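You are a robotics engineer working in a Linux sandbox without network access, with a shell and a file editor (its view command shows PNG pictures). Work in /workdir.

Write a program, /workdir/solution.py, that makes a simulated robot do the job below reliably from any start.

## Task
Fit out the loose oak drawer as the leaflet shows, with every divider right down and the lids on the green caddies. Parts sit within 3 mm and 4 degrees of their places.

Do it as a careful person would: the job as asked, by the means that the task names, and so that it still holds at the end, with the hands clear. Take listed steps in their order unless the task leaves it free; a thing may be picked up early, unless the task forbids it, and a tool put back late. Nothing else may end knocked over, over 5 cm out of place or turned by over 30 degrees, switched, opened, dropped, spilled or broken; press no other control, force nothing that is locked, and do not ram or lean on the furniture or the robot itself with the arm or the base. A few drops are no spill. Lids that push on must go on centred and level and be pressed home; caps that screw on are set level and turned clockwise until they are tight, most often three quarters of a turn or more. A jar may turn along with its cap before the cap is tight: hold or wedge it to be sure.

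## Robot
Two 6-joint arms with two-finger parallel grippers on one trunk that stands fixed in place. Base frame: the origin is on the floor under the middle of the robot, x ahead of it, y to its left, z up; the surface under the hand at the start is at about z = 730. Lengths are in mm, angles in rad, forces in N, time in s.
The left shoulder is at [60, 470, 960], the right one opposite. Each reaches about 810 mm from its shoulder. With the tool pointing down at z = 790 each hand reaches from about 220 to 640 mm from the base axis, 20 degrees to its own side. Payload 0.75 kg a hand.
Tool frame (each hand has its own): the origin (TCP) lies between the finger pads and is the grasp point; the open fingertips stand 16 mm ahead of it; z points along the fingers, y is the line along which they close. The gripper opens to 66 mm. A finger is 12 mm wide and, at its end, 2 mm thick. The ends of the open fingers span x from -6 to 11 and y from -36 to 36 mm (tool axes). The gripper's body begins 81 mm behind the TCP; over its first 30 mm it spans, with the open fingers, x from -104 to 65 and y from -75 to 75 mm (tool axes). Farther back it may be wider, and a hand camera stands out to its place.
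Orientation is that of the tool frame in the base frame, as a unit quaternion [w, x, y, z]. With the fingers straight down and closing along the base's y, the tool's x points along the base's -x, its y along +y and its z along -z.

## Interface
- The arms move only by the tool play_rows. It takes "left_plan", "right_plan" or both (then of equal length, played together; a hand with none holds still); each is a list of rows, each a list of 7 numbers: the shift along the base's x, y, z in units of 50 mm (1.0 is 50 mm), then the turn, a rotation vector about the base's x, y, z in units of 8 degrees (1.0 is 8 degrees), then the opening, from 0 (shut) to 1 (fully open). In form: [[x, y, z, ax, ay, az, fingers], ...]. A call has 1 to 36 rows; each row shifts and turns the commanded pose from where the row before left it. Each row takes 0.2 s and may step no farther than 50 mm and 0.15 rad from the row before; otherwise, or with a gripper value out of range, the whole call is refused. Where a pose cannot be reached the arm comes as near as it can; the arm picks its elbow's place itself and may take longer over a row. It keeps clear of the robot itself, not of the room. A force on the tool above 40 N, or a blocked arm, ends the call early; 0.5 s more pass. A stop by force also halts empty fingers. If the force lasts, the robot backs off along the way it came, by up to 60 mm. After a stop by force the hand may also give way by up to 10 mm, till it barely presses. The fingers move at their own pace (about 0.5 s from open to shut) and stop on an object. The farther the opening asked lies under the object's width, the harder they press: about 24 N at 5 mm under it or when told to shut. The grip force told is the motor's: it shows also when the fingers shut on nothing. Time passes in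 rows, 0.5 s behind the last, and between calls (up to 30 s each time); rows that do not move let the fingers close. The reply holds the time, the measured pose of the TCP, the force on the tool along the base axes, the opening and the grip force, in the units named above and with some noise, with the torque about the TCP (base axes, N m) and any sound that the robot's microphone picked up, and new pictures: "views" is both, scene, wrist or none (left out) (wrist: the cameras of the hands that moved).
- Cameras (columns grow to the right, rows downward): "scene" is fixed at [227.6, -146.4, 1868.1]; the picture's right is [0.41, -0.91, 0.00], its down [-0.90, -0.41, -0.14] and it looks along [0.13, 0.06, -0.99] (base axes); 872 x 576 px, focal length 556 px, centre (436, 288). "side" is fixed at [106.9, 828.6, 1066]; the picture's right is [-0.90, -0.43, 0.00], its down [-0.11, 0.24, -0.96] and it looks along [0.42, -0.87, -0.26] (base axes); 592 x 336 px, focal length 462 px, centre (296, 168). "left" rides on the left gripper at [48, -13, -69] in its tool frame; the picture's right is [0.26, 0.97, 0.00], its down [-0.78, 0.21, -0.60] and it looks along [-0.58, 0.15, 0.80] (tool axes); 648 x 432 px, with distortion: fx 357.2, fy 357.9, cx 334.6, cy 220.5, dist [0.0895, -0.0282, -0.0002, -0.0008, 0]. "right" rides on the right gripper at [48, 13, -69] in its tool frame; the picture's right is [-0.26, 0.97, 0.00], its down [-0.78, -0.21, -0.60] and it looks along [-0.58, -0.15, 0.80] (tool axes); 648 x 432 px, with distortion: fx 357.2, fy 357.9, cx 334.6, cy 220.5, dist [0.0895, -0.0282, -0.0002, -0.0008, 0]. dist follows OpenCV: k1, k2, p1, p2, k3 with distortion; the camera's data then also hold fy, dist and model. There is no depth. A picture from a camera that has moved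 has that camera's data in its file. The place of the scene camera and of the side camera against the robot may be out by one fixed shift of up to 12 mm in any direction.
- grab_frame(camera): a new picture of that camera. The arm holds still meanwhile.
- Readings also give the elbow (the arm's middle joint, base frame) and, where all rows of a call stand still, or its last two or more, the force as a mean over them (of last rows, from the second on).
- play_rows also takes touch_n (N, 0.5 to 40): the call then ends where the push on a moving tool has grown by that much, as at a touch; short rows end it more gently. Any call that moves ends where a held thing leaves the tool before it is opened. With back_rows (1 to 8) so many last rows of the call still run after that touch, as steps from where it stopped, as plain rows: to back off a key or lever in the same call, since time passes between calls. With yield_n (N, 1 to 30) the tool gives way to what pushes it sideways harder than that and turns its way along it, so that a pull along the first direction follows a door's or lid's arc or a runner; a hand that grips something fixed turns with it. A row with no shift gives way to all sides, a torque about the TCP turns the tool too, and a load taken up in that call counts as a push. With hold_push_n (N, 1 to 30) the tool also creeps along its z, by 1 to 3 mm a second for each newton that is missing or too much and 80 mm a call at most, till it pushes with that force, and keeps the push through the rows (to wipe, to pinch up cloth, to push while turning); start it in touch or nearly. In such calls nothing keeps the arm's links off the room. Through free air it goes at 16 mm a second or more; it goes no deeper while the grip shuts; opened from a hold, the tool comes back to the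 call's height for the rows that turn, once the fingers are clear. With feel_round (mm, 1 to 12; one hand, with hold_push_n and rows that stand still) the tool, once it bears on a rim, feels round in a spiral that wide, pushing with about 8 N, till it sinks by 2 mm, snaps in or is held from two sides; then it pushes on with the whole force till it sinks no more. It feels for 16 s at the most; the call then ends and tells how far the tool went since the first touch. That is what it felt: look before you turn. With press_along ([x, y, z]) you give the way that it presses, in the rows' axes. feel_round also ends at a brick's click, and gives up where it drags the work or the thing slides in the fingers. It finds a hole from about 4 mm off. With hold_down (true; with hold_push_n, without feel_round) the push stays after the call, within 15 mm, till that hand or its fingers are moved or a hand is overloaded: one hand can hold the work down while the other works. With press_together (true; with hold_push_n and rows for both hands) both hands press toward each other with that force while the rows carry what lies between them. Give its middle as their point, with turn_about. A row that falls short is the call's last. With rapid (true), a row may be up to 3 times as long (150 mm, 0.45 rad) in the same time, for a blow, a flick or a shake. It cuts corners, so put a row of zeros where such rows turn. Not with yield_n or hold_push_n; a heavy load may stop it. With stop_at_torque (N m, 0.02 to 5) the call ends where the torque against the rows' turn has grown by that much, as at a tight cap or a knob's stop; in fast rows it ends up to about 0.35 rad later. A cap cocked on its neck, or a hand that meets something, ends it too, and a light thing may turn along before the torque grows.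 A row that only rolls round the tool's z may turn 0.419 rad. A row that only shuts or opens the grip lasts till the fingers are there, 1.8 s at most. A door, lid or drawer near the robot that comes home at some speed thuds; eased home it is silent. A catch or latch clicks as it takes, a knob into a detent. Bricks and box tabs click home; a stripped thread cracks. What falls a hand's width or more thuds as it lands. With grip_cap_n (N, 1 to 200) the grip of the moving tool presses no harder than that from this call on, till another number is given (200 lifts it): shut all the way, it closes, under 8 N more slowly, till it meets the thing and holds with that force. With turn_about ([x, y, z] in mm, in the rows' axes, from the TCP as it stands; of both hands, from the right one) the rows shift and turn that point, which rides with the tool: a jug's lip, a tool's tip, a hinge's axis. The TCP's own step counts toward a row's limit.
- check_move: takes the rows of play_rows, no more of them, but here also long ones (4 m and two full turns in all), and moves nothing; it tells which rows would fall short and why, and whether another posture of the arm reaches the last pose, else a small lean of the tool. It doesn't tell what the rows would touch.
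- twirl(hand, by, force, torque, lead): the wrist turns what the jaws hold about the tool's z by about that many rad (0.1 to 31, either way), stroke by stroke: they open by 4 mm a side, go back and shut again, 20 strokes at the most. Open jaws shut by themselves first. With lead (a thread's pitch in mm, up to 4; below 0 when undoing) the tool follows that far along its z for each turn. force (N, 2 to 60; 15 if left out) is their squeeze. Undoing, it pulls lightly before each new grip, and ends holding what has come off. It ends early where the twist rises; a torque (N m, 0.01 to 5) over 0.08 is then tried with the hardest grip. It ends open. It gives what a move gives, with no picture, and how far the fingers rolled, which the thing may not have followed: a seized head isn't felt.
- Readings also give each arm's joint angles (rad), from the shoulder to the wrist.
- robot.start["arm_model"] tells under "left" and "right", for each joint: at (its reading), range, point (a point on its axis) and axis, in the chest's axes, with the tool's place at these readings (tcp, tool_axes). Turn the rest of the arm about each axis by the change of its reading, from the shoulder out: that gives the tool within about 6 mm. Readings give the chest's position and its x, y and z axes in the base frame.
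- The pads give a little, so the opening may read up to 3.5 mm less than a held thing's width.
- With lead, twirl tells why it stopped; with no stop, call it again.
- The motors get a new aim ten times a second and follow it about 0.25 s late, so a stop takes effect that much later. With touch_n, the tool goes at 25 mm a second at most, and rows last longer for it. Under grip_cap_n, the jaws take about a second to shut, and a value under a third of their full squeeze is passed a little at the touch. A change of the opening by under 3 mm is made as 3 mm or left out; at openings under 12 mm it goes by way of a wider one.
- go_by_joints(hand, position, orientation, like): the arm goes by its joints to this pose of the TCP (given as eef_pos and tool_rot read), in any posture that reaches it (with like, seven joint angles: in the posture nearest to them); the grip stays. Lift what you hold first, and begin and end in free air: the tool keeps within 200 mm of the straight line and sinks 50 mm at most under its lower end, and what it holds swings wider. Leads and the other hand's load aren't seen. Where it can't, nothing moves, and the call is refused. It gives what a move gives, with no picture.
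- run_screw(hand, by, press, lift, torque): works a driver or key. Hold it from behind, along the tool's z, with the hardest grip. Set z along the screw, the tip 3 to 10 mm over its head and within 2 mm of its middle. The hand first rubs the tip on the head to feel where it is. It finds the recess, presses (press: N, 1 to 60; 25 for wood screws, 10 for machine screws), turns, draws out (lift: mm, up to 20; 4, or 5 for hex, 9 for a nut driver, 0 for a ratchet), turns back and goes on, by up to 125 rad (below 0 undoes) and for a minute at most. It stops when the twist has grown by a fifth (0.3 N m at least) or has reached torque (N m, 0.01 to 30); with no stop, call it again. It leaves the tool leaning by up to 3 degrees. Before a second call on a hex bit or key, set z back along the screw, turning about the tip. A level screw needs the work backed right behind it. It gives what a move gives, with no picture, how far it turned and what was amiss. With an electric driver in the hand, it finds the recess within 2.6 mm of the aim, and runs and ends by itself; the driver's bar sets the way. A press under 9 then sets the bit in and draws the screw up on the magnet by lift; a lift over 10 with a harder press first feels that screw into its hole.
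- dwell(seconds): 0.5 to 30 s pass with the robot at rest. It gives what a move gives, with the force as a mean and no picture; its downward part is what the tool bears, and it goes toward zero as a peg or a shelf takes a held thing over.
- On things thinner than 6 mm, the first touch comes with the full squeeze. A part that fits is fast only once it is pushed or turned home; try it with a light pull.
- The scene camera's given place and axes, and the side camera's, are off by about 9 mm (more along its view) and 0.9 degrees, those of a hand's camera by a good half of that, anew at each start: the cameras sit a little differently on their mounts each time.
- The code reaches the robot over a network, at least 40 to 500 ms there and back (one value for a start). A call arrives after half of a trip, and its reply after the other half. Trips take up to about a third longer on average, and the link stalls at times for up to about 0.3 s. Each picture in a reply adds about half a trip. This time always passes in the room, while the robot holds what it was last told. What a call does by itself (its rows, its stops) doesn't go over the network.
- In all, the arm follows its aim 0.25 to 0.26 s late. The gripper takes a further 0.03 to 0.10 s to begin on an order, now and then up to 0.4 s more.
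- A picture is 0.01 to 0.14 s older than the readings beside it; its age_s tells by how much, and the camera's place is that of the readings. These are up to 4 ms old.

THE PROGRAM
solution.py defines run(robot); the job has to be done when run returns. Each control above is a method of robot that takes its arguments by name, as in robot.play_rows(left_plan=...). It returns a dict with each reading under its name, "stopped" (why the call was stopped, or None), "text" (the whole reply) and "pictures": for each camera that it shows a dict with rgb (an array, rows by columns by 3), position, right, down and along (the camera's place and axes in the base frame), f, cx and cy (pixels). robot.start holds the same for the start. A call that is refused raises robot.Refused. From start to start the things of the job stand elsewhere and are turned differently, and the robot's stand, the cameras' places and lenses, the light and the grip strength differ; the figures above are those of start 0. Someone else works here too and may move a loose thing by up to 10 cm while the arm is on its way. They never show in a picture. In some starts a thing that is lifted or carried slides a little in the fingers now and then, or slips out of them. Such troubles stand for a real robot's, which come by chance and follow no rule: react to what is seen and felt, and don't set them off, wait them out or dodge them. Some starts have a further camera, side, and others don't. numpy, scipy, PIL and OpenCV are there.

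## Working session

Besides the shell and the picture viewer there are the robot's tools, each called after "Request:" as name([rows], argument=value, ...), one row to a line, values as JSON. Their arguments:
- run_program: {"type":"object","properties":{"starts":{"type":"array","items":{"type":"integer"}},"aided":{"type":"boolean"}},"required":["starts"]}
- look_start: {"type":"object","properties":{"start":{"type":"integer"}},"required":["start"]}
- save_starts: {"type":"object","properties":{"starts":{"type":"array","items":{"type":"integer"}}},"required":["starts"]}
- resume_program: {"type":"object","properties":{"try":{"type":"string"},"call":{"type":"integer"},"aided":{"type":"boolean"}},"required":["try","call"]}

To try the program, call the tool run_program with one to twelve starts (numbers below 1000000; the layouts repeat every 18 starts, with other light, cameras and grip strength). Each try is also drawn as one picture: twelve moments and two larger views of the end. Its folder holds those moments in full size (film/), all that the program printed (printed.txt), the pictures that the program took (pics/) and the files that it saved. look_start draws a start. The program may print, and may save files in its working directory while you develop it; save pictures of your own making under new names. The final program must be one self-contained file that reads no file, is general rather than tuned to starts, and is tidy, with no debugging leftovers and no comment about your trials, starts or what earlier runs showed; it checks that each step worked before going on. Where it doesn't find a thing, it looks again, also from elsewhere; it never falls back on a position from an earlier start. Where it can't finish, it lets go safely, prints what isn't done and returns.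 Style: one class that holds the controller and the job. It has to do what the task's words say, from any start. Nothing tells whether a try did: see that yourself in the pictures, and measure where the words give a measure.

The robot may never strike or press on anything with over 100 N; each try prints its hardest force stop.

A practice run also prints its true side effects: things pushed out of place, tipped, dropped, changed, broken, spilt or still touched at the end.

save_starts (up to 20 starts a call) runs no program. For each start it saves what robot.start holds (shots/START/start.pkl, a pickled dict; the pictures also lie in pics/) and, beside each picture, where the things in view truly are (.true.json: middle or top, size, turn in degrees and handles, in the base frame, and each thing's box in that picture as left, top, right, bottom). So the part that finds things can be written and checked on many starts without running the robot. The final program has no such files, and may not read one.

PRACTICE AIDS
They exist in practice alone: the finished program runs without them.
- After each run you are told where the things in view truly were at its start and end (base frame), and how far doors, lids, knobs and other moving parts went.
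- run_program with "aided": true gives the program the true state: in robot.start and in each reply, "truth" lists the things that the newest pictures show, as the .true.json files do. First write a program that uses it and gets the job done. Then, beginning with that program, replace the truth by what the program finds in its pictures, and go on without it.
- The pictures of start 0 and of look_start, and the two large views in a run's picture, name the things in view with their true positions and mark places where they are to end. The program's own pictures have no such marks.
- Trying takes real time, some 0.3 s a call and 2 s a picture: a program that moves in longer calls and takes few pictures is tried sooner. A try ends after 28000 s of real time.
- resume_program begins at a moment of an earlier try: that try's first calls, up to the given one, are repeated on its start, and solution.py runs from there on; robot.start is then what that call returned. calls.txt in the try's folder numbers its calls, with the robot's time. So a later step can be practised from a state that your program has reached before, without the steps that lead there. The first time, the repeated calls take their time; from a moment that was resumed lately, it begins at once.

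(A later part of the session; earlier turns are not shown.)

```bash
cd /workdir && sed -n 1,420p src/50_job.py
```

```text
# ---------------------------------------------------------------- the controller and the job

ATTEMPTS = 25


class Trouble(Exception):
    """A step did not go as planned; the things have to be looked for anew."""


class DrawerFitter:
    """Moves the two arms, keeps a model of the bench from the pictures, and fits out the drawer."""

    def __init__(self, robot):
        self.robot, self.reply = robot, robot.start
        self.arms = {}
        for hand in SIDE:
            lens = make_view(robot.start["pictures"][hand])
            self.arms[hand] = make_arm(hand, self.reading(hand), inverse(self.reading(hand)) @ lens.pose)
            self.arms[hand].lens = lens
        self.scene = self.board = self.drawer = self.home = None    # home is where the drawer stood at first
        self.parts = []
        self.grasps = {kind: grasps_on(SHAPES[kind]) for kind in KIT}

    # ------------------------------------------------------------ moving

    def reading(self, hand):
        w, *xyz = self.reply[hand + "_tool_rot"]
        return pose(self.reply[hand + "_eef_pos"], Rotation.from_quat([*xyz, w]).as_matrix())

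    def sense(self, reply):
        self.reply = reply
        for arm in self.arms.values():
            arm.joints = joints_for(arm.hand, self.reading(arm.hand))
            if arm.held:
                arm.held.pose = self.tool(arm) @ arm.grip

    def tool(self, arm):
        return tool_at(arm, arm.joints)

    def width(self, arm):
        return self.reply[arm.hand + "_gripper_width"]

    def play(self, arm, rows):
        for first in range(0, len(rows), 36):
            plan = [[*map(float, row), arm.opening / FULL_OPENING] for row in rows[first:first + 36]]
            self.sense(self.robot.play_rows(**{arm.hand + "_plan": plan}))
            short = np.linalg.norm(offset(self.tool(arm), tool_at(arm, arm.goal))[:3]) > 15
            if self.reply["stopped"] or short and "out of reach" in self.reply["text"]:
                arm.goal, arm.aim = arm.joints, arm.joints + arm.sag
                arm.lag_doubt[:, 0, 0] += 0.01 ** 2
                raise Trouble(f"the {arm.hand} arm was stopped: {self.reply['stopped'] or 'out of reach'}")

    def drive(self, arm, path, pace=40.0, pushing=False, free=True):
        """Leads the joints through a list of readings, at so many mm a row, allowing for their friction.

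        While `pushing`, the path goes on from the last goal, so that the push is kept. Where a `free` move ends
        tells more about the friction."""
        begin = arm.joints
        at = arm.goal if pushing else begin
        lag, legs, course = arm.aim - at, [], np.zeros(6)
        for joints in path:
            moving = np.abs(joints - at) > 0.0008
            course = np.where(moving, np.sign(joints - at), course)
            needed = np.where(moving, arm.sag + arm.play * course, np.clip(lag, arm.sag - arm.play, arm.sag + arm.play))
            legs += [(at + needed, max(pace, 30))] * bool(np.abs(needed - lag).max() > 0.004) + [(joints + needed, pace)]
            at, lag = joints, needed
        commands = [links(arm.hand, arm.aim)[-1]]
        for aim, speed in legs:
            trace = [links(arm.hand, joints)[-1] for joints in np.linspace(arm.aim, aim, 5)]
            steps = np.array([offset(b, a) for a, b in zip(trace, trace[1:])])
            size = 4 * max(np.linalg.norm(steps[:, :3], axis=1).max(), 330 * np.linalg.norm(steps[:, 3:], axis=1).max())
            commands += [links(arm.hand, joints)[-1] for joints in np.linspace(arm.aim, aim, int(size / speed) + 2)[1:]]
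            arm.aim = aim
        arm.goal = at
        self.play(arm, [offset(b, a) / np.repeat([50, np.radians(8)], 3) for a, b in zip(commands, commands[1:])])
        if free and not pushing:
            self.learn_lag(arm, course, arm.joints - begin)

    def learn_lag(self, arm, course, travelled):
        """Updates each joint's sag and play from where a free move has ended."""
        arm.lag_doubt += np.diag([0.03, 0.003]) ** 2 * np.linalg.norm(travelled) + np.diag([5e-4, 2e-4]) ** 2
        for joint in np.flatnonzero(course):
            factors = np.array([1, course[joint]])
            surprise = (arm.aim - arm.joints - arm.sag - arm.play * course)[joint]
            if abs(travelled[joint]) > 0.001 or surprise * course[joint] > 0:
                doubt = arm.lag_doubt[joint]
                gain = doubt @ factors / (factors @ doubt @ factors + 0.002 ** 2)
                arm.sag[joint] += gain[0] * surprise
                arm.play[joint] = np.clip(arm.play[joint] + gain[1] * surprise, 0.001, 0.045)
                doubt -= np.outer(gain, factors @ doubt)

    def line(self, arm, start, end, pitch=25.0):
        """The readings along a straight move of the tool."""
        step = offset(end, start)
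        count = int(max(np.linalg.norm(step[:3]), 200 * np.linalg.norm(step[3:])) / pitch) + 1
        return [readings_for(arm, moved(start, step * k / count)) for k in range(1, count + 1)]

    def move(self, arm, tool, pace=15.0, free=True):
        self.drive(arm, self.line(arm, self.tool(arm), tool), pace, free=free)

    def settle(self, arm, tool, tolerance=1.0, lever=60.0, tries=4):
        """Moves to a pose until points `lever` mm from the tool are within the tolerance."""
        for _ in range(tries):
            error = offset(tool, self.tool(arm))
            if max(np.linalg.norm(error[:3]), lever * np.linalg.norm(error[3:])) < tolerance:
                return
            self.move(arm, tool)

    def fingers(self, arm, opening):
        arm.opening = min(opening, FULL_OPENING)
        self.play(arm, [np.zeros(6)] * 2)

    def trunk(self):
        return obstacle(TRUNK, pose(np.mean([arm.errors[6:9] for arm in self.arms.values()], axis=0)))

    def surroundings(self, *but):
        """The known things, except some."""
        fixed = [self.trunk(), make_thing(TABLE, self.board.pose), make_thing(BACKDROP, self.board.pose), self.board]
        return [thing for thing in fixed + [self.drawer] + self.parts if not any(thing is other for other in but)]

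    def other_arm(self, arm):
        """The other arm as obstacles."""
        other = self.arms[OTHER[arm.hand]]
        tool = self.tool(other)
        return [hand_obstacle(tool, self.width(other)), obstacle(FOREARM_BOX[None], forearm_frame(other, tool))]

    def body_points(self, arm, opening):
        points = hand_points(opening)
        return np.r_[points, place(arm.grip, arm.held.shape.outline)] if arm.held else points

    def way_to(self, arm, end, opening):
        """A path of readings to a pose, over the things and past the other arm, and how tight it is (0 to 1)."""
        start, points = self.tool(arm), self.body_points(arm, opening)
        obstacles = self.surroundings(arm.held) + self.other_arm(arm)
        ends = [(tool[:3, 3], clearance(place(tool, points), obstacles)) for tool in (start, end)]
        best, least = None, np.inf
        for aside, back, height in itertools.product((0, 110), (0, 80), (0, 110, 150, 200, 260, 340)):
            stops = [start, *[raised(tool @ pose(-back * Z), BOARD_TOP + height) for tool in (start, end)], end]
            first, last = (readings_for(arm, pose(-SIDE[arm.hand] * aside * Y) @ stop) for stop in stops[1:3])
            rise, fall = self.line(arm, *stops[:2]), [readings_for(arm, stops[2])] + self.line(arm, *stops[2:])
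            path, tightness = rise + [first, last] + fall, 0
            for joints in [joints for a, b in zip(path, path[1:])
                           for joints in np.linspace(a, b, int(np.abs(b - a).max() / 0.06) + 2)[1:]]:
                tool = tool_at(arm, joints)
                wanted = min(25, *[0.8 * room + 0.15 * np.linalg.norm(tool[:3, 3] - spot) for spot, room in ends])
                tightness = max(tightness, (wanted - clearance(place(tool, points), obstacles, wanted)) / (wanted + 2))
                if tightness >= least:
                    break
            if tightness < least:
                best, least = path, tightness
            if least < 0.1:
                break
        return best, least

    def travel(self, arm, tool, opening=None):
        """Takes the hand through free air to a pose; an idle other arm makes room for it."""
        opening = arm.opening if opening is None else opening
        widest, other = max(opening, self.width(arm)), self.arms[OTHER[arm.hand]]
        path, tightness = self.way_to(arm, tool, widest)
        room = clearance(place(tool, self.body_points(arm, widest)), self.other_arm(arm), 60)
        if (tightness > 0.3 or room < 60) and not other.held and not self.is_parked(other):
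            self.park(other)
            path, tightness = self.way_to(arm, tool, widest)
        if tightness > 0.8:
            raise Trouble(f"the {arm.hand} hand has no clear way")
        arm.opening = opening
        self.drive(arm, path, 32 if arm.held else 42)

    def parking(self, arm):
        return pose([230, -600 * SIDE[arm.hand], 1040]) @ turn(Z, -40 * SIDE[arm.hand]) @ DOWN

    def is_parked(self, arm):
        return np.linalg.norm(offset(self.tool(arm), self.parking(arm))[:3]) < 60

    def park(self, arm):
        """Takes an arm out to its side, where it hides nothing from the scene camera."""
        if self.is_parked(arm):
            return
        if self.board is None:
            above = raised(self.tool(arm), 1020)
            self.drive(arm, self.line(arm, self.tool(arm), above) + [readings_for(arm, self.parking(arm))])
        else:
            self.drive(arm, self.way_to(arm, self.parking(arm), max(arm.opening, self.width(arm)))[0])

    # ------------------------------------------------------------ looking

    def mask_arms(self, view, own=None):
        """Takes the robot's arms out of a view's free pixels."""
        for arm in self.arms.values():
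            hulls = arm_hulls(arm, self.tool(arm), self.width(arm))
            cover(view, hulls[:2] if arm is own else hulls, 5 if arm.looks > 3 else 16)

    def hand_views(self, arms):
        """New views of these arms' cameras, placed by what is known of the arms' errors."""
        plans = {arm.hand + "_plan": [[0.0] * 6 + [arm.opening / FULL_OPENING]] for arm in arms}
        self.sense(self.robot.play_rows(**plans, views="wrist"))
        views = []
        for arm in arms:
            view = make_view(self.reply["pictures"][arm.hand])
            view.arm, view.levers = arm, sensitivity(arm)
            view.pose = view.expected = camera_at(arm, self.tool(arm))
            view.doubt = view.levers @ arm.error_doubt @ view.levers.T + spread(0.7, 0.13)
            self.mask_arms(view, arm)
            views.append(view)
        return views

    def calibrate(self, view):
        """Corrects an arm's errors by where its camera has turned out to be."""
        arm = view.arm
        gain = arm.error_doubt @ view.levers.T @ np.linalg.inv(view.doubt)
        change = gain @ offset(view.pose, view.expected)
        arm.errors = arm.errors + change
        arm.error_doubt += np.diag((0.08 * change) ** 2) - gain @ (view.doubt - view.covariance) @ gain.T
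        arm.error_doubt[:9, :9] += np.diag([0.0004] * 6 + [0.15] * 3) ** 2
        arm.looks += 1

    def look(self, arms, doubts=()):
        """Takes pictures with hand cameras and fits the cameras, the drawer and the things in doubt to them."""
        views = self.hand_views(arms)
        if not any(thing is self.drawer for thing, _ in doubts):
            doubts = [(self.drawer, resting(1.2, 0.35)), *doubts]
        things = [thing for thing, _ in doubts]
        before = [thing.pose for thing in things]
        slips = {id(arm.held): self.in_hand(arm, spread((4.5, 0, 5), (0, 5, 0))) for arm in arms if arm.held}
        knocks = [slips.get(id(thing), 8 * doubt) for thing, doubt in doubts]
        calibrated = register(views, [self.board, self.drawer], doubts, knocks, self.surroundings())
        for view in views:
            if view.agree > 0.62 and view.seen > 60:
                self.calibrate(view)
        for thing, old in zip(things, before):
            if thing.agree < 0.45:
                thing.pose = old
        if self.drawer.agree < 0.4 and self.drawer.seen > 80 and calibrated:
            raise Trouble("the drawer is not where it was")
        self.drawer.pose = on_board(self.drawer.pose)
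        for part in things:
            if part is not self.drawer and part.seat is not None:
                part.seat = inverse(self.drawer.pose) @ part.pose
        self.carry_fitted()
        return views

    def carry_fitted(self):
        """Lets the parts in the drawer follow it."""
        for part in self.parts:
            if part.seat is not None:
                part.pose = self.drawer.pose @ part.seat

    def lens(self, arm):
        """The hand's camera as a view in tool axes, without the fingers and the picture's margin."""
        lens = Record(**{**vars(arm.lens), "pose": camera_at(arm, np.eye(4)), "free": arm.lens.free.copy()})
        cover(lens, arm_hulls(arm, np.eye(4), FULL_OPENING)[:2], 12)
        lens.free[:15] = lens.free[-15:] = lens.free[:, :15] = lens.free[:, -15:] = False
        return lens

    def viewpoints(self, arm, points, distances=(190, 250, 320), yaws=range(0, 360, 20), leans=(0, -17, 17),
                   room=25.0, also=()):
        """For each attitude of the hand, the pose from which its camera shows the points best: worth and pose."""
        lens, body = self.lens(arm), hand_points(FULL_OPENING)
        ahead = [lens.pose[:3, 3] + distance * sight_lines(lens, np.array([lens.centre[0], row]))
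                 for distance in distances for row in (95, 190)]
        obstacles = self.surroundings() + self.other_arm(arm) + list(also)
        solid, found = [thing for thing in obstacles if thing.shape is not BACKDROP], []
        for yaw, lean in itertools.product(yaws, leans):
            options = []
            for spot in ahead:
                tool = pose(points.mean(0)) @ turn(Z, yaw) @ DOWN @ turn(Y, lean) @ pose(-spot)
                if self.awkwardness(arm, tool) < 1 and clearance(place(tool, body), obstacles, room) == room:
                    rays = place(tool, lens.pose[:3, 3]) - points
                    length = np.linalg.norm(rays, axis=1)
                    worth = np.sqrt(np.clip(rays[:, 2] / length, 0, 0.7)) * 250 / (length + 80)
                    worth *= lookup(lens.free, project(lens, place(inverse(tool), points)))
                    worth *= cast(solid, points[0] + rays[0], -unit(rays))[0] > length - 3
                    options += [(worth.mean() - self.awkwardness(arm, tool), tool)] * bool(worth.any())
            found += sorted(options, key=lambda option: option[0])[-1:]
        return sorted(found, key=lambda option: -option[0])

    def awkwardness(self, arm, tool):
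        return 0.03 * strain(arm, tool) + 0.015 * np.abs(readings_for(arm, tool) - arm.joints).sum()

    def go_to_first(self, arm, options):
        """Takes the open hand to the first of these poses that it has a clear way to."""
        for _, tool in options[:6]:
            if self.way_to(arm, tool, FULL_OPENING)[1] < 0.3 or not self.arms[OTHER[arm.hand]].held:
                self.travel(arm, tool, FULL_OPENING)
                return True
        return False

    # ------------------------------------------------------------ finding the things

    def scene_view(self):
        """A new view of the fixed camera, with both arms out of its way."""
        for arm in self.arms.values():
            self.park(arm)
        view = make_view(self.robot.grab_frame(camera="scene")["pictures"]["scene"])
        view.pose = view.pose if self.scene is None else self.scene
        self.mask_arms(view)
        return view

    def find_bench(self, view):
        """Finds the board and the drawer. The board as the fixed camera sees it sets the frame for all else."""
        board = make_thing(SHAPES["board"], pose([480, 0, BOARD_TOP]))
        sweep(view, board, [board, make_thing(TABLE, board.pose)], 190, 10)
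        drawer = make_thing(SHAPES["drawer"], board.pose)
        world = [make_thing(TABLE, board.pose), make_thing(BACKDROP, board.pose), board, drawer]
        sweep(view, drawer, world, 130, 14)
        balance(view, world)
        fit([view], [board, drawer], world, [(view, spread(10, 1)), (board, resting(40, 3)), (drawer, resting(40, 3))], WIDE)
        if min(board.agree, drawer.agree) < 0.5:
            raise Trouble("the board and the drawer are not in sight")
        board.pose, drawer.pose, self.home = on_board(board.pose), on_board(drawer.pose), on_board(drawer.pose)
        self.scene, self.board, self.drawer = view.pose, board, drawer

    def review(self, view):
        """Follows the drawer in a view of the fixed camera, and doubts the loose parts that have left their places."""
        balance(view, self.surroundings())
        for mm, degrees in ((0, 0), (110, 25)):
            if mm:
                sweep(view, self.drawer, self.surroundings(*self.parts), mm, degrees)
                self.carry_fitted()
            fit([view], [self.drawer], self.surroundings(), [(self.drawer, resting(5, 2))], WIDE)
            self.drawer.pose = on_board(self.drawer.pose)
            self.carry_fitted()
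            if self.drawer.agree > 0.6:
                break
        else:
            raise Trouble("the drawer is not in sight")
        for part in self.parts:
            if part.seat is None:
                twin = make_thing(part.shape, part.pose)
                fit([view], [twin], self.surroundings(part) + [twin], [(twin, resting(3, 3))], WIDE[2:])
                shift = np.abs(corner_shifts(part.shape, twin.pose, part.pose)).max()
                part.sure &= twin.seen < 6 or twin.agree > 0.55 and shift < 3.5

    def take_bearings(self):
        """Has each hand look at the bench from several sides, which tells the errors of its arm; gives the views."""
        views = []
        for arm in self.arms.values():
            side = -SIDE[arm.hand]
            for along, yaw, lean in ((110, -20, 0), (290, 50, 0), (60, -90, 10), (200, -30, -25), (370, 0, 25),
                                     (150, -140, 0), (380, -60, -10)):
                points = place(self.board.pose, block((-120, 0, 120), side * (along + np.array([-90, 0, 90])), [45]))
                if self.go_to_first(arm, self.viewpoints(arm, points, (280, 360), side * (yaw + np.array([-20, 0, 20])),
                                                         [lean], 70 if arm.looks < 2 else 40)):
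                    views += self.look([arm])
            self.park(arm)
        return views

    def missing(self):
        return KIT - Counter(part.kind for part in self.parts)

    def recognise(self, views):
        """Seeks all parts that are not known for sure in these views."""
        self.parts = [part for part in self.parts if part.sure]
        if not self.missing():
            return
        random, world, found = np.random.default_rng(len(views)), self.surroundings(), []
        evidences = [make_evidence(view, world) for view in views]
        for kind in sorted(self.missing().elements(), key=HUNTING_ORDER.index):
            seats = [self.drawer.pose @ seat for wanted, seat in self.open_seats() if wanted == kind]
            part = hunt(SHAPES[kind], evidences, ground_of(world + found, self.board), seats, random)
            if part and part.support > max(0.5 * part.shown, 1500):
                found.append(part)
                for evidence in evidences:
                    explain(evidence, [part])
        fit(views, [self.board, self.drawer] + self.parts + found, world + found,
            [(view, spread(0.7, 0.13)) for view in views[1:]] + [(part, spread(2.5, 4)) for part in found],
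            WIDE[1:], spacing=8)
        for part in found:
            part.margin = tell_notches(views, part, world + found) if part.kind in NOTCHES else np.inf
        for part in sorted(found, key=lambda part: -part.margin):
            part.sure = (len(views) > 1 and part.kind in self.missing()
                         and part.agree > 0.65 and part.seen > 70 and part.margin > 2.5)
            in_drawer = inverse(self.drawer.pose) @ part.pose
            part.seat = in_drawer if (np.abs(in_drawer[:2, 3]) < [138, 160]).all() else None
            self.parts.append(part)

    def examine(self, part, views):
        """Looks at a part from near by, at its face and from elsewhere than in these views; gives the new view."""
        points, options = place(part.pose, block(*part.shape.solids[0].T)), []
        eyes = np.array([view.pose[:3, 3] for view in views] + [1e4 * Z])
        for arm in self.arms.values():
            for worth, tool in self.viewpoints(arm, points, leans=(0, -17, -34, -50, 17)):
                eye = camera_at(arm, tool)[:3, 3]
                worth *= min(np.linalg.norm(eyes - eye, axis=1).min() / 150, 1)
                options.append((worth * (0.4 + abs(unit(eye - part.pose[:3, 3]) @ part.pose[:3, 1])), arm, tool))
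        if not options:
            return []
        _, arm, tool = max(options, key=lambda option: option[0])
        self.travel(arm, tool, FULL_OPENING)
        return self.look([arm])

    def survey(self):
        """Seeks all things that are not known for sure: with the fixed camera, then with those of the hands."""
        views = [self.scene_view()]
        if self.board is None:
            self.find_bench(views[0])
        self.review(views[0])
        self.recognise(views)
        searched = False
        for _ in range(4):
            doubtful = [part for part in self.parts if not part.sure]
            if not searched and (self.missing() or min(arm.looks for arm in self.arms.values()) < 4):
                views, searched = views + self.take_bearings(), True
            elif doubtful:
                for part in doubtful:
                    views += self.examine(part, views)
            else:
                break
            self.recognise(views)

    # ------------------------------------------------------------ held parts

    def grips(self, arm, grasp):
        return abs(self.width(arm) + 1 - grasp.width) < 3.5

    def check_hold(self, arm):
        """Makes sure that the hand still has its part."""
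        if not self.grips(arm, arm.grasp):
```

```bash
cd /workdir && sed -n 420,840p src/50_job.py
```

```text
        if not self.grips(arm, arm.grasp):
            raise Trouble(f"the {arm.held.kind} has slipped in the {arm.hand} hand")

    def in_hand(self, arm, covariance):
        """A covariance of the held part that is given at the pads, in base axes."""
        return carried(covariance, self.tool(arm) @ pose(10 * Z), arm.held.pose[:3, 3])

    def doubt_in_hand(self, arm):
        """How a held part may lie off its known place between the pads."""
        return self.in_hand(arm, spread((1.3, 0.8, 1.5), (0.8, 1.4, 3) if arm.held.kind == "lid" else (0.45, 1.4, 0.45)))

    def measure_held(self, arm, slack=0.0):
        """Looks at a held part with both cameras, and learns how it lies in the hand if that has changed."""
        part, grip = arm.held, arm.grip
        arm.grip = lined_up(arm.grasp, inverse(grip @ arm.grasp.pose), 0.6)
        self.look(list(self.arms.values()), [(part, self.doubt_in_hand(arm))])
        self.check_hold(arm)
        changed = np.abs(corner_shifts(part.shape, part.pose, self.tool(arm) @ grip)).max() > slack
        arm.grip = inverse(self.tool(arm)) @ part.pose if changed else grip

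    def watch(self, arm, drop=0.0, tried=()):
        """Brings the free hand to a new stance where its camera tells most about the part in this one."""
        observer, part, tool = self.arms[OTHER[arm.hand]], arm.held, self.tool(arm)
        box, lower = part.shape.solids[0], pose(-0.3 * drop * Z)
        lowered, hands = make_thing(part.shape, lower @ part.pose), [
            hand_obstacle(pose(-share * drop * Z) @ tool, self.width(arm) + 20) for share in (0.3, 1)]
        points = place(part.pose, block(np.linspace(*box[:, 0], 4), *box.T[1:]))
        lens, world = self.lens(observer), self.surroundings(part) + [lowered, hands[0]]
        mount, known, options = lens.pose, np.linalg.inv(4 * self.doubt_in_hand(arm)), []
        levers = np.concatenate([np.c_[np.eye(3), np.cross(np.eye(3), point - part.pose[:3, 3]).T] for point in points])
        for _, stance in self.viewpoints(observer, points, (190, 250, 320, 400), leans=(0, -17, -34, -50),
                                         room=30, also=hands):
            lens.pose = stance @ mount
            left = levers @ np.linalg.inv(known + information(lens, lowered, world)) @ levers.T
            repeats = sum(np.linalg.norm(offset(stance, other)[3:]) < 0.7 for other in tried)
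            options.append((np.log(left.trace()) / 2 + 1.5 * self.awkwardness(observer, stance) + repeats, stance))
        self.go_to_first(observer, sorted(options, key=lambda option: option[0]))

    # ------------------------------------------------------------ taking and passing parts

    def approach(self, arm, thing, way, doubt):
        """Brings the hand behind its grasp on a thing, and looks at the thing from there."""
        behind = thing.pose @ way.tool @ pose(-62 * Z)
        obstacles = self.surroundings() + self.other_arm(arm)
        openings = [opening for opening in (FULL_OPENING, 48) if opening > way.opening
                    and clearance(place(behind, hand_points(opening)), obstacles) > 10]
        self.travel(arm, behind, max(openings + [way.opening]))
        if thing is self.drawer:
            self.look([arm])
        else:
            self.look([arm], [(thing, doubt)])
        if thing.agree < 0.45:
            raise Trouble(f"the {thing.kind} is not where it was")

    def pinch(self, arm, tool, opening):
        """Moves the fingers in along their length and shuts them."""
        arm.opening = opening
        self.move(arm, tool @ pose(-40 * Z))
        self.settle(arm, tool @ pose(-26 * Z), 2.0, tries=3)
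        friction = arm.sag.copy(), arm.play.copy()
        for back in (12, 4, 0):
            self.move(arm, tool @ pose(-back * Z), 8)
            if (inverse(tool) @ self.tool(arm))[2, 3] < -back - 7.5:
                arm.sag, arm.play = friction
                self.move(arm, tool @ pose(-62 * Z), free=False)
                raise Trouble(f"the {arm.hand} fingers have met something")
        self.settle(arm, tool, 1.2, tries=2)
        self.fingers(arm, 0)

    def note_hold(self, arm, part, grasp, meant):
        """Notes how a part lies in the shut fingers, which have lined it up with their pads."""
        if not self.grips(arm, grasp):
            raise Trouble(f"the {arm.hand} hand has missed the {part.kind}")
        arm.held, arm.grasp, arm.grip = part, grasp, lined_up(grasp, inverse(part.pose @ meant) @ self.tool(arm))

    def take(self, arm, part, grasp, way):
        """Picks up a part that rests somewhere."""
        part.sure = False
        self.approach(arm, part, way, spread((1.5, 1.5, 0.3), (0.3, 0.3, 0.9)))
        self.pinch(arm, part.pose @ way.tool, way.opening)
        part.seat = None
        self.note_hold(arm, part, grasp, way.tool)
        self.move(arm, pose(40 * Z) @ self.tool(arm), 8, free=False)
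        self.check_hold(arm)

    def let_go(self, arm, away):
        """Eases the push, opens the fingers as far as there is room, and draws them off by a step."""
        self.drive(arm, [arm.joints], free=False)
        others, room = self.surroundings(arm.held) + self.other_arm(arm), arm.grasp.spare if arm.held else FULL_OPENING
        spares = [spare for spare in (26, 20, 15) if clearance(
            place(self.tool(arm), hand_points(min(self.width(arm) + spare, FULL_OPENING))), others) > 2]
        arm.held = None
        self.fingers(arm, self.width(arm) + min(max(spares + [10]), room))
        self.move(arm, pose(away) @ self.tool(arm), 10, free=False)

    def hand_over(self, giver, taker, grasp):
        """Passes the held part to the other hand, in the air."""
        part = giver.held
        where = meeting(giver, inverse(giver.grip), taker, grasp.pose)
        if where is None:
            raise Trouble(f"the hands cannot meet at the {part.kind}")
        self.travel(giver, where @ inverse(giver.grip))
        self.watch(giver)
        self.measure_held(giver)
        self.move(giver, where @ inverse(giver.grip))
        opening = min(grasp.width + 18, FULL_OPENING)
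        self.travel(taker, part.pose @ grasp.pose @ pose(-60 * Z), opening)
        self.check_hold(giver)
        self.pinch(taker, part.pose @ grasp.pose, opening)
        self.note_hold(taker, part, grasp, grasp.pose)
        self.let_go(giver, -60 * self.tool(giver)[:3, 2])
        self.check_hold(taker)

    def put_down(self, arm):
        """Sets the held part down on a free and level spot."""
        part = arm.held
        self.move(arm, raised(self.tool(arm), BOARD_TOP + 130), 10, free=False)
        others, options = self.surroundings(part), []
        ground, apart = ground_of(others, self.board), self.surroundings(part, self.board)[2:]
        spots = place(self.board.pose, block(range(-150, 100, 50), range(-540, 541, 45), [0]))
        for spot, yaw, roll in itertools.product(spots, range(0, 360, 30), (0, 90, -90, 180)):
            where = pose(spot) @ turn(Z, yaw) @ turn(X, roll)
            if strain(arm, where @ inverse(arm.grip)) < np.inf:
                points = place(where, part.shape.outline)
                heights = ground(points)
                if np.ptp(heights) < 1 and abs(heights[0] - BOARD_TOP) < BOARD_THICK + 1:
                    lift = pose((heights[0] - points[:, 2].min() + 1) * Z)
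                    tool, room = lift @ where @ inverse(arm.grip), clearance(place(lift, points), apart, 40)
                    cost = stance_cost(arm, tool, self.width(arm) + 10, others) + bool(roll) + (40 / (room + 1)) ** 2
                    options.append((cost + np.linalg.norm(offset(tool, self.tool(arm))) / 300, tool))
        cost, tool = min(options, key=lambda option: option[0], default=(np.inf, None))
        if cost == np.inf:
            raise Trouble(f"there is no room to put the {part.kind} down")
        self.travel(arm, pose(40 * Z) @ tool)
        self.settle(arm, pose(8 * Z) @ tool, 2.0, tries=3)
        self.push_through(arm, [pose(-3 * Z) @ tool])
        self.let_go(arm, 60 * Z)

    def empty_hands(self):
        """Lets go of what the fingers are shut on; a part that only one hand holds is put down first."""
        for arm in self.arms.values():
            if arm.held and self.width(arm) < 2:
                arm.held = None
        for arm in sorted(self.arms.values(), key=lambda arm: arm.held is not None):
            if arm.held and not self.arms[OTHER[arm.hand]].held:
                self.put_down(arm)
            elif arm.opening == 0:
                self.let_go(arm, -60 * self.tool(arm)[:3, 2])

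    # ------------------------------------------------------------ putting parts in

    def push_through(self, arm, tools, pace=5.0):
        """Leads the tool through poses that may lie beyond what it touches."""
        path, start = [], tool_at(arm, arm.goal)
        for tool in tools:
            path += self.line(arm, start, tool, 14)
            start = tool
        self.drive(arm, path, pace, pushing=True)

    def press(self, arm, newtons):
        self.drive(arm, [arm.joints + give(arm, -newtons * Z)], 7, pushing=True)

    def misfit(self, part, seat):
        """Where the part's corners are from where they belong, in the drawer's axes."""
        return corner_shifts(part.shape, inverse(self.drawer.pose) @ part.pose, seat)

    def over(self, arm, seat, height, aside=(0, 0)):
        """The tool pose that holds the part so high over its seat."""
        return self.drawer.pose @ pose([*aside, height]) @ seat @ inverse(arm.grip)

    def sink(self, arm, seat, top, bottom, radius):
        """Lowers the held part between two heights over its seat, circling so that it finds its way in."""
        heights = np.arange(top, max(bottom, 2), -1.4) if radius else []
        tools = [self.over(arm, seat, height, radius * np.array(aside))
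                 for height, aside in zip(heights, itertools.cycle(((1, 1), (-1, 1), (-1, -1), (1, -1))))]
        self.push_through(arm, tools + [self.over(arm, seat, bottom)], 7)

    def coax(self, arm, seat):
        """Works in a long divider of which one end has caught on the rim. Its other end is pushed to the back of its
        groove, which puts the length right, and serves as the pivot for sweeping the caught end over its groove."""
        length = np.ptp(arm.held.shape.bounds[:, 0])
        ends = self.misfit(arm.held, seat)[:, 2].reshape(2, 4).mean(1)
        way, tools = np.sign(ends[1] - ends[0]), []
        for drop, aside in enumerate((0, 0, 2.5, -2.5, 4.5, -4.5, 0), 1):
            high = ends.max() - drop
            tilt = turn(Y, -way * np.degrees((high - ends.min()) / length))
            tools.append(self.drawer.pose @ seat @ pose([-6 * way, aside, (high + ends.min()) / 2]) @ tilt
                         @ inverse(arm.grip))
        self.push_through(arm, tools, 3)
        self.measure_held(arm, 2.5)

    def check_reach(self, arm, seat):
        """Makes sure that the hand can still bring its part to the seat, as the part now lies in it."""
        tool = self.over(arm, seat, 0)
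        if np.linalg.norm(span(arm, tool)) > LONGEST + 6 or not clearance(place(tool, PALM_POINTS), [self.drawer]):
            raise Trouble(f"the {arm.held.kind} has turned too far in the {arm.hand} hand")

    def lower(self, arm, seat, level, home):
        """Works the held part down from a height over its seat; tells whether it has come within `home` of it."""
        part, blocked, radius = arm.held, True, 2.0
        lever = part.shape.bounds[1, 0]
        while radius < 4:
            self.check_reach(arm, seat)
            if blocked:
                self.move(arm, self.over(arm, seat, level + 5), free=False)
                self.settle(arm, self.over(arm, seat, level + 5), 2.0, lever, 1)
                self.measure_held(arm)
                self.check_reach(arm, seat)
                self.settle(arm, self.over(arm, seat, level + 1), 1.0, lever, 3)
            goal = level - 14 if level > 14 else -3
            self.sink(arm, seat, level, goal, radius if goal > 0 or blocked else 0)
            self.measure_held(arm, 2.5)
            heights = self.misfit(part, seat)[:, 2]
            if lever > 100 and heights.max() > RIM - FLOOR - 3 > heights.min() + 4:
                self.coax(arm, seat)
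                heights = self.misfit(part, seat)[:, 2]
            if goal < 0 and heights.max() < home:
                return True
            blocked = heights.max() > max(goal, 0) + 7 or goal < 0
            level, radius = (heights.max() + 4, radius + 0.55) if blocked else (min(goal, heights.mean()), radius)
        return False

    def put_in(self, arm, seat):
        """Lowers the held part into its seat, under the eye of the other hand, and lets it go."""
        part, stances = arm.held, []
        level, home, force = (10.0, 3.5, 16.0) if part.kind == "lid" else (RIM - FLOOR + 4, 8.0, 8.0)
        self.travel(arm, self.over(arm, seat, level + 30))
        for _ in range(3):
            self.check_hold(arm)
            self.watch(arm, level + 30, stances)
            self.measure_held(arm)
            if self.lower(arm, seat, level, home):
                break
            self.move(arm, self.over(arm, seat, level + 30), free=False)
            stances.append(self.tool(self.arms[OTHER[arm.hand]]))
        else:
            raise Trouble(f"the {part.kind} does not go in")
        self.press(arm, force)
        self.let_go(arm, 45 * Z)
        part.seat = seat
        self.carry_fitted()
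        self.verify(part)

    def verify(self, part):
        """Makes sure that a part sits in its seat, if need be by looking from other sides."""
        views = []
        for attempt in range(3):
            if attempt:
                views += self.examine(part, views)
            self.look(list(self.arms.values()), [(part, spread(0.8, 0.6))])
            if part.seen > 15 and part.agree > 0.5 and self.is_fitted(part):
                part.sure = True
                return
        raise Trouble(f"the {part.kind} does not sit in its place")

    # ------------------------------------------------------------ the drawer

    def way_to_slide(self, distance):
        """The hand and grasp for sliding the drawer so far toward the robot; None where there is no room for it."""
        shift, options = pose(-distance * X), []
        loose = [part for part in self.parts if part.seat is None]
        points = place(self.drawer.pose, self.drawer.shape.outline)
        if any(clearance(points - share * distance * X, loose) == 0 for share in np.linspace(0, 1, 16)):
            return None
        for arm, along, yaw, lean in itertools.product(self.arms.values(), (0, 58, -30), (90, -90), (0, -20, 20)):
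            grasp = pose([-132, along, RIM - 12]) @ turn(Z, yaw) @ DOWN @ turn(Y, lean) @ pose((4 - TIP) * Z)
            tool = self.drawer.pose @ grasp
            cost = stance_cost(arm, tool, 34, self.surroundings()[1:]) + ((along - 15) / 50) ** 2 + (lean / 30) ** 2
            cost += stance_cost(arm, shift @ tool, 34, [self.trunk()] * bool(distance > 0))
            options += [(cost, arm, grasp)] * bool(cost < np.inf)
        return min(options, key=lambda option: option[0])[1:] if options else None

    def slide_drawer(self, distance):
        """Takes the drawer by its near wall and slides it so far toward the robot."""
        arm, grasp = self.way_to_slide(distance)
        self.park(self.arms[OTHER[arm.hand]])
        self.approach(arm, self.drawer, Record(tool=grasp, opening=34), None)
        self.pinch(arm, self.drawer.pose @ grasp, 34)
        if not 7 < self.width(arm) < 16:
            raise Trouble("the hand has missed the drawer's wall")
        start, stood = self.tool(arm), self.drawer.pose
        way, asked = np.sign(distance), 0.0
        try:
            for _ in range(5):
                lacking = abs(distance) + 4 + way * offset(self.tool(arm), start)[0]
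                if lacking < 8 or asked > abs(distance) + 75:
                    break
                asked += min(lacking, abs(distance) + 80 - asked)
                self.push_through(arm, [pose(-way * asked * X) @ start], 10)
            self.drive(arm, [arm.joints], free=False)
        finally:
            self.drawer.pose = pose(offset(self.tool(arm), start)[:3] * [1, 1, 0]) @ stood
            self.carry_fitted()
        self.fingers(arm, 34)
        self.move(arm, pose(70 * Z) @ self.tool(arm), free=False)
        self.look_at_drawer(arm, [(self.drawer, resting(2.5, 1.2))])

    def look_at_drawer(self, arm, doubts):
        rim = place(self.drawer.pose, block((-130, 130), (-140, 0, 140), [RIM]))
        self.go_to_first(arm, self.viewpoints(arm, rim, (320, 380)))
        self.look([arm], doubts)

    def slides(self):
        """The slides that are worth a thought: none, one as far toward the robot as there is room, and some less."""
        slides = np.arange(130, 50, -10) - self.drawn()
        farthest = next((slide for slide in slides if self.way_to_slide(slide)), 0)
        others = [slide for slide in np.array([90, 45, 0]) - self.drawn() if slide < farthest - 18 and self.way_to_slide(slide)]
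        return [0] + [slide for slide in [farthest] + others if abs(slide) > 18]

    def after_slide(self, shift, things):
        """The things as they would stand with the drawer shifted."""
        return [make_thing(thing.shape, shift @ thing.pose) if thing is self.drawer or thing.seat is not None else thing
                for thing in things]

    def drawn(self):
        """How far the drawer has been slid toward the robot."""
        return self.home[0, 3] - self.drawer.pose[0, 3]

    # ------------------------------------------------------------ the job

    def is_fitted(self, part):
        return any(sits_in(part, kind, seat) for step in STEPS for kind, seat in step)

    def open_seats(self):
        """The places of the leaflet that are still to be filled, in its order."""
        return [(kind, seat) for step in STEPS for kind, seat in step
                if not any(sits_in(part, kind, seat) for part in self.parts)]

    def plan(self, kind, seat):
        """The cheapest way to fill a seat: which part, by which holds, and how far to slide the drawer first."""
        grasps, best = self.grasps[kind], Record(cost=np.inf)
        parts = [part for part in self.parts if part.kind == kind and not self.is_fitted(part)]
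        parts = [part for part in parts if part.seat is not None] or parts
        for rough, slide in itertools.product((False, True), self.slides()):
            shift = pose(-slide * X)
            overhang = self.board.shape.bounds[0, 0] - (inverse(self.board.pose) @ shift @ self.drawer.pose @ seat)[0, 3]
            extra = SLIDE_COST * bool(slide) + (self.drawn() + slide) / 150 + max(overhang, 0) / 8
            if extra + 3 * rough > best.cost or rough and best.cost < 6:
                continue
            targets = [Record(seat=seat @ twist, pose=shift @ self.drawer.pose @ seat @ twist)
                       for twist in SHAPES[kind].symmetries]
            loose = [part for part in self.parts if not self.is_fitted(part)]
            puts = ways_to_put(self.arms, grasps, targets, self.after_slide(shift, self.surroundings(*loose)))
            for part in parts if puts else []:
                twin, *others = self.after_slide(shift, [part] + self.surroundings(part))
                picks = ways_to_pick(self.arms, twin, grasps, others, rough)
                route, cost = find_route(self.arms, grasps, picks, puts)
                if cost + extra < best.cost:
                    best = Record(cost=cost + extra, slide=slide, part=part, route=route, way=picks[route[0]],
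                                  seat=puts[route[-1]].target.seat)
        return best

    def fill(self, kind, seat):
        """Brings a part of this kind to the seat, or slides the drawer to where that can be done."""
        if kind == "lid":
            caddy = min((part.seat for part in self.parts if part.kind == "green caddy" and part.seat is not None),
                        key=lambda other: np.linalg.norm(other[:3, 3] - seat[:3, 3]))
            seat = pose([*caddy[:2, 3], seat[2, 3]]) @ turn(Z, heading(caddy))
        plan = self.plan(kind, seat)
        if plan.cost == np.inf:
            raise Trouble(f"no {kind} can be reached")
        if plan.slide:
            return self.slide_drawer(plan.slide)
        holds = [(self.arms[hand], self.grasps[kind][index]) for hand, index in plan.route]
        try:
            self.take(holds[0][0], plan.part, holds[0][1], plan.way)
            for (giver, _), (taker, grasp) in zip(holds, holds[1:]):
                self.hand_over(giver, taker, grasp)
            self.put_in(holds[-1][0], plan.seat)
        except Trouble:
            for _, grasp in holds:
                grasp.cost += 0.6    # so that the next try is a different one
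            raise

    def finish(self):
        """Slides the drawer back to where it stood, and checks the parts that lie on top of the others."""
        if abs(self.drawn()) > 25 and self.way_to_slide(-self.drawn()):
            self.slide_drawer(-self.drawn())
        uppermost = [part for part in self.parts if part.kind not in (*OAK_DIVIDERS, "green caddy")]
        self.look_at_drawer(self.arms["right"], [(part, spread(0.6, 0.5)) for part in uppermost])
        for part in uppermost:
            if part.seen > 15 and part.agree < 0.5 or not self.is_fitted(part):
                part.sure = False
                self.verify(part)

    def attempt(self, *actions):
        """Does these things in turn; tells whether all went well."""
        try:
            for action in actions:
                action()
            return True
        except (Trouble, self.robot.Refused) as trouble:
            print(f"Trouble: {trouble}.")
            return False

    def fill_all(self):
        for _ in range(3 * sum(KIT.values())):
            if not self.open_seats():
                return
            self.fill(*self.open_seats()[0])
        raise Trouble("the job makes no headway")

    def do_job(self):
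        """Works through the leaflet; after any trouble it frees the hands, looks anew and goes on."""
        done = any(self.attempt(self.empty_hands, self.survey, self.fill_all, self.finish) for _ in range(ATTEMPTS))
        self.attempt(self.empty_hands, *[partial(self.park, arm) for arm in self.arms.values()])
        left = [kind for kind, _ in self.open_seats()]
        print("The drawer is fitted out." if done else f"Not done: {', '.join(left) or 'the last check'}.")


def run(robot):
    DrawerFitter(robot).do_job()
```

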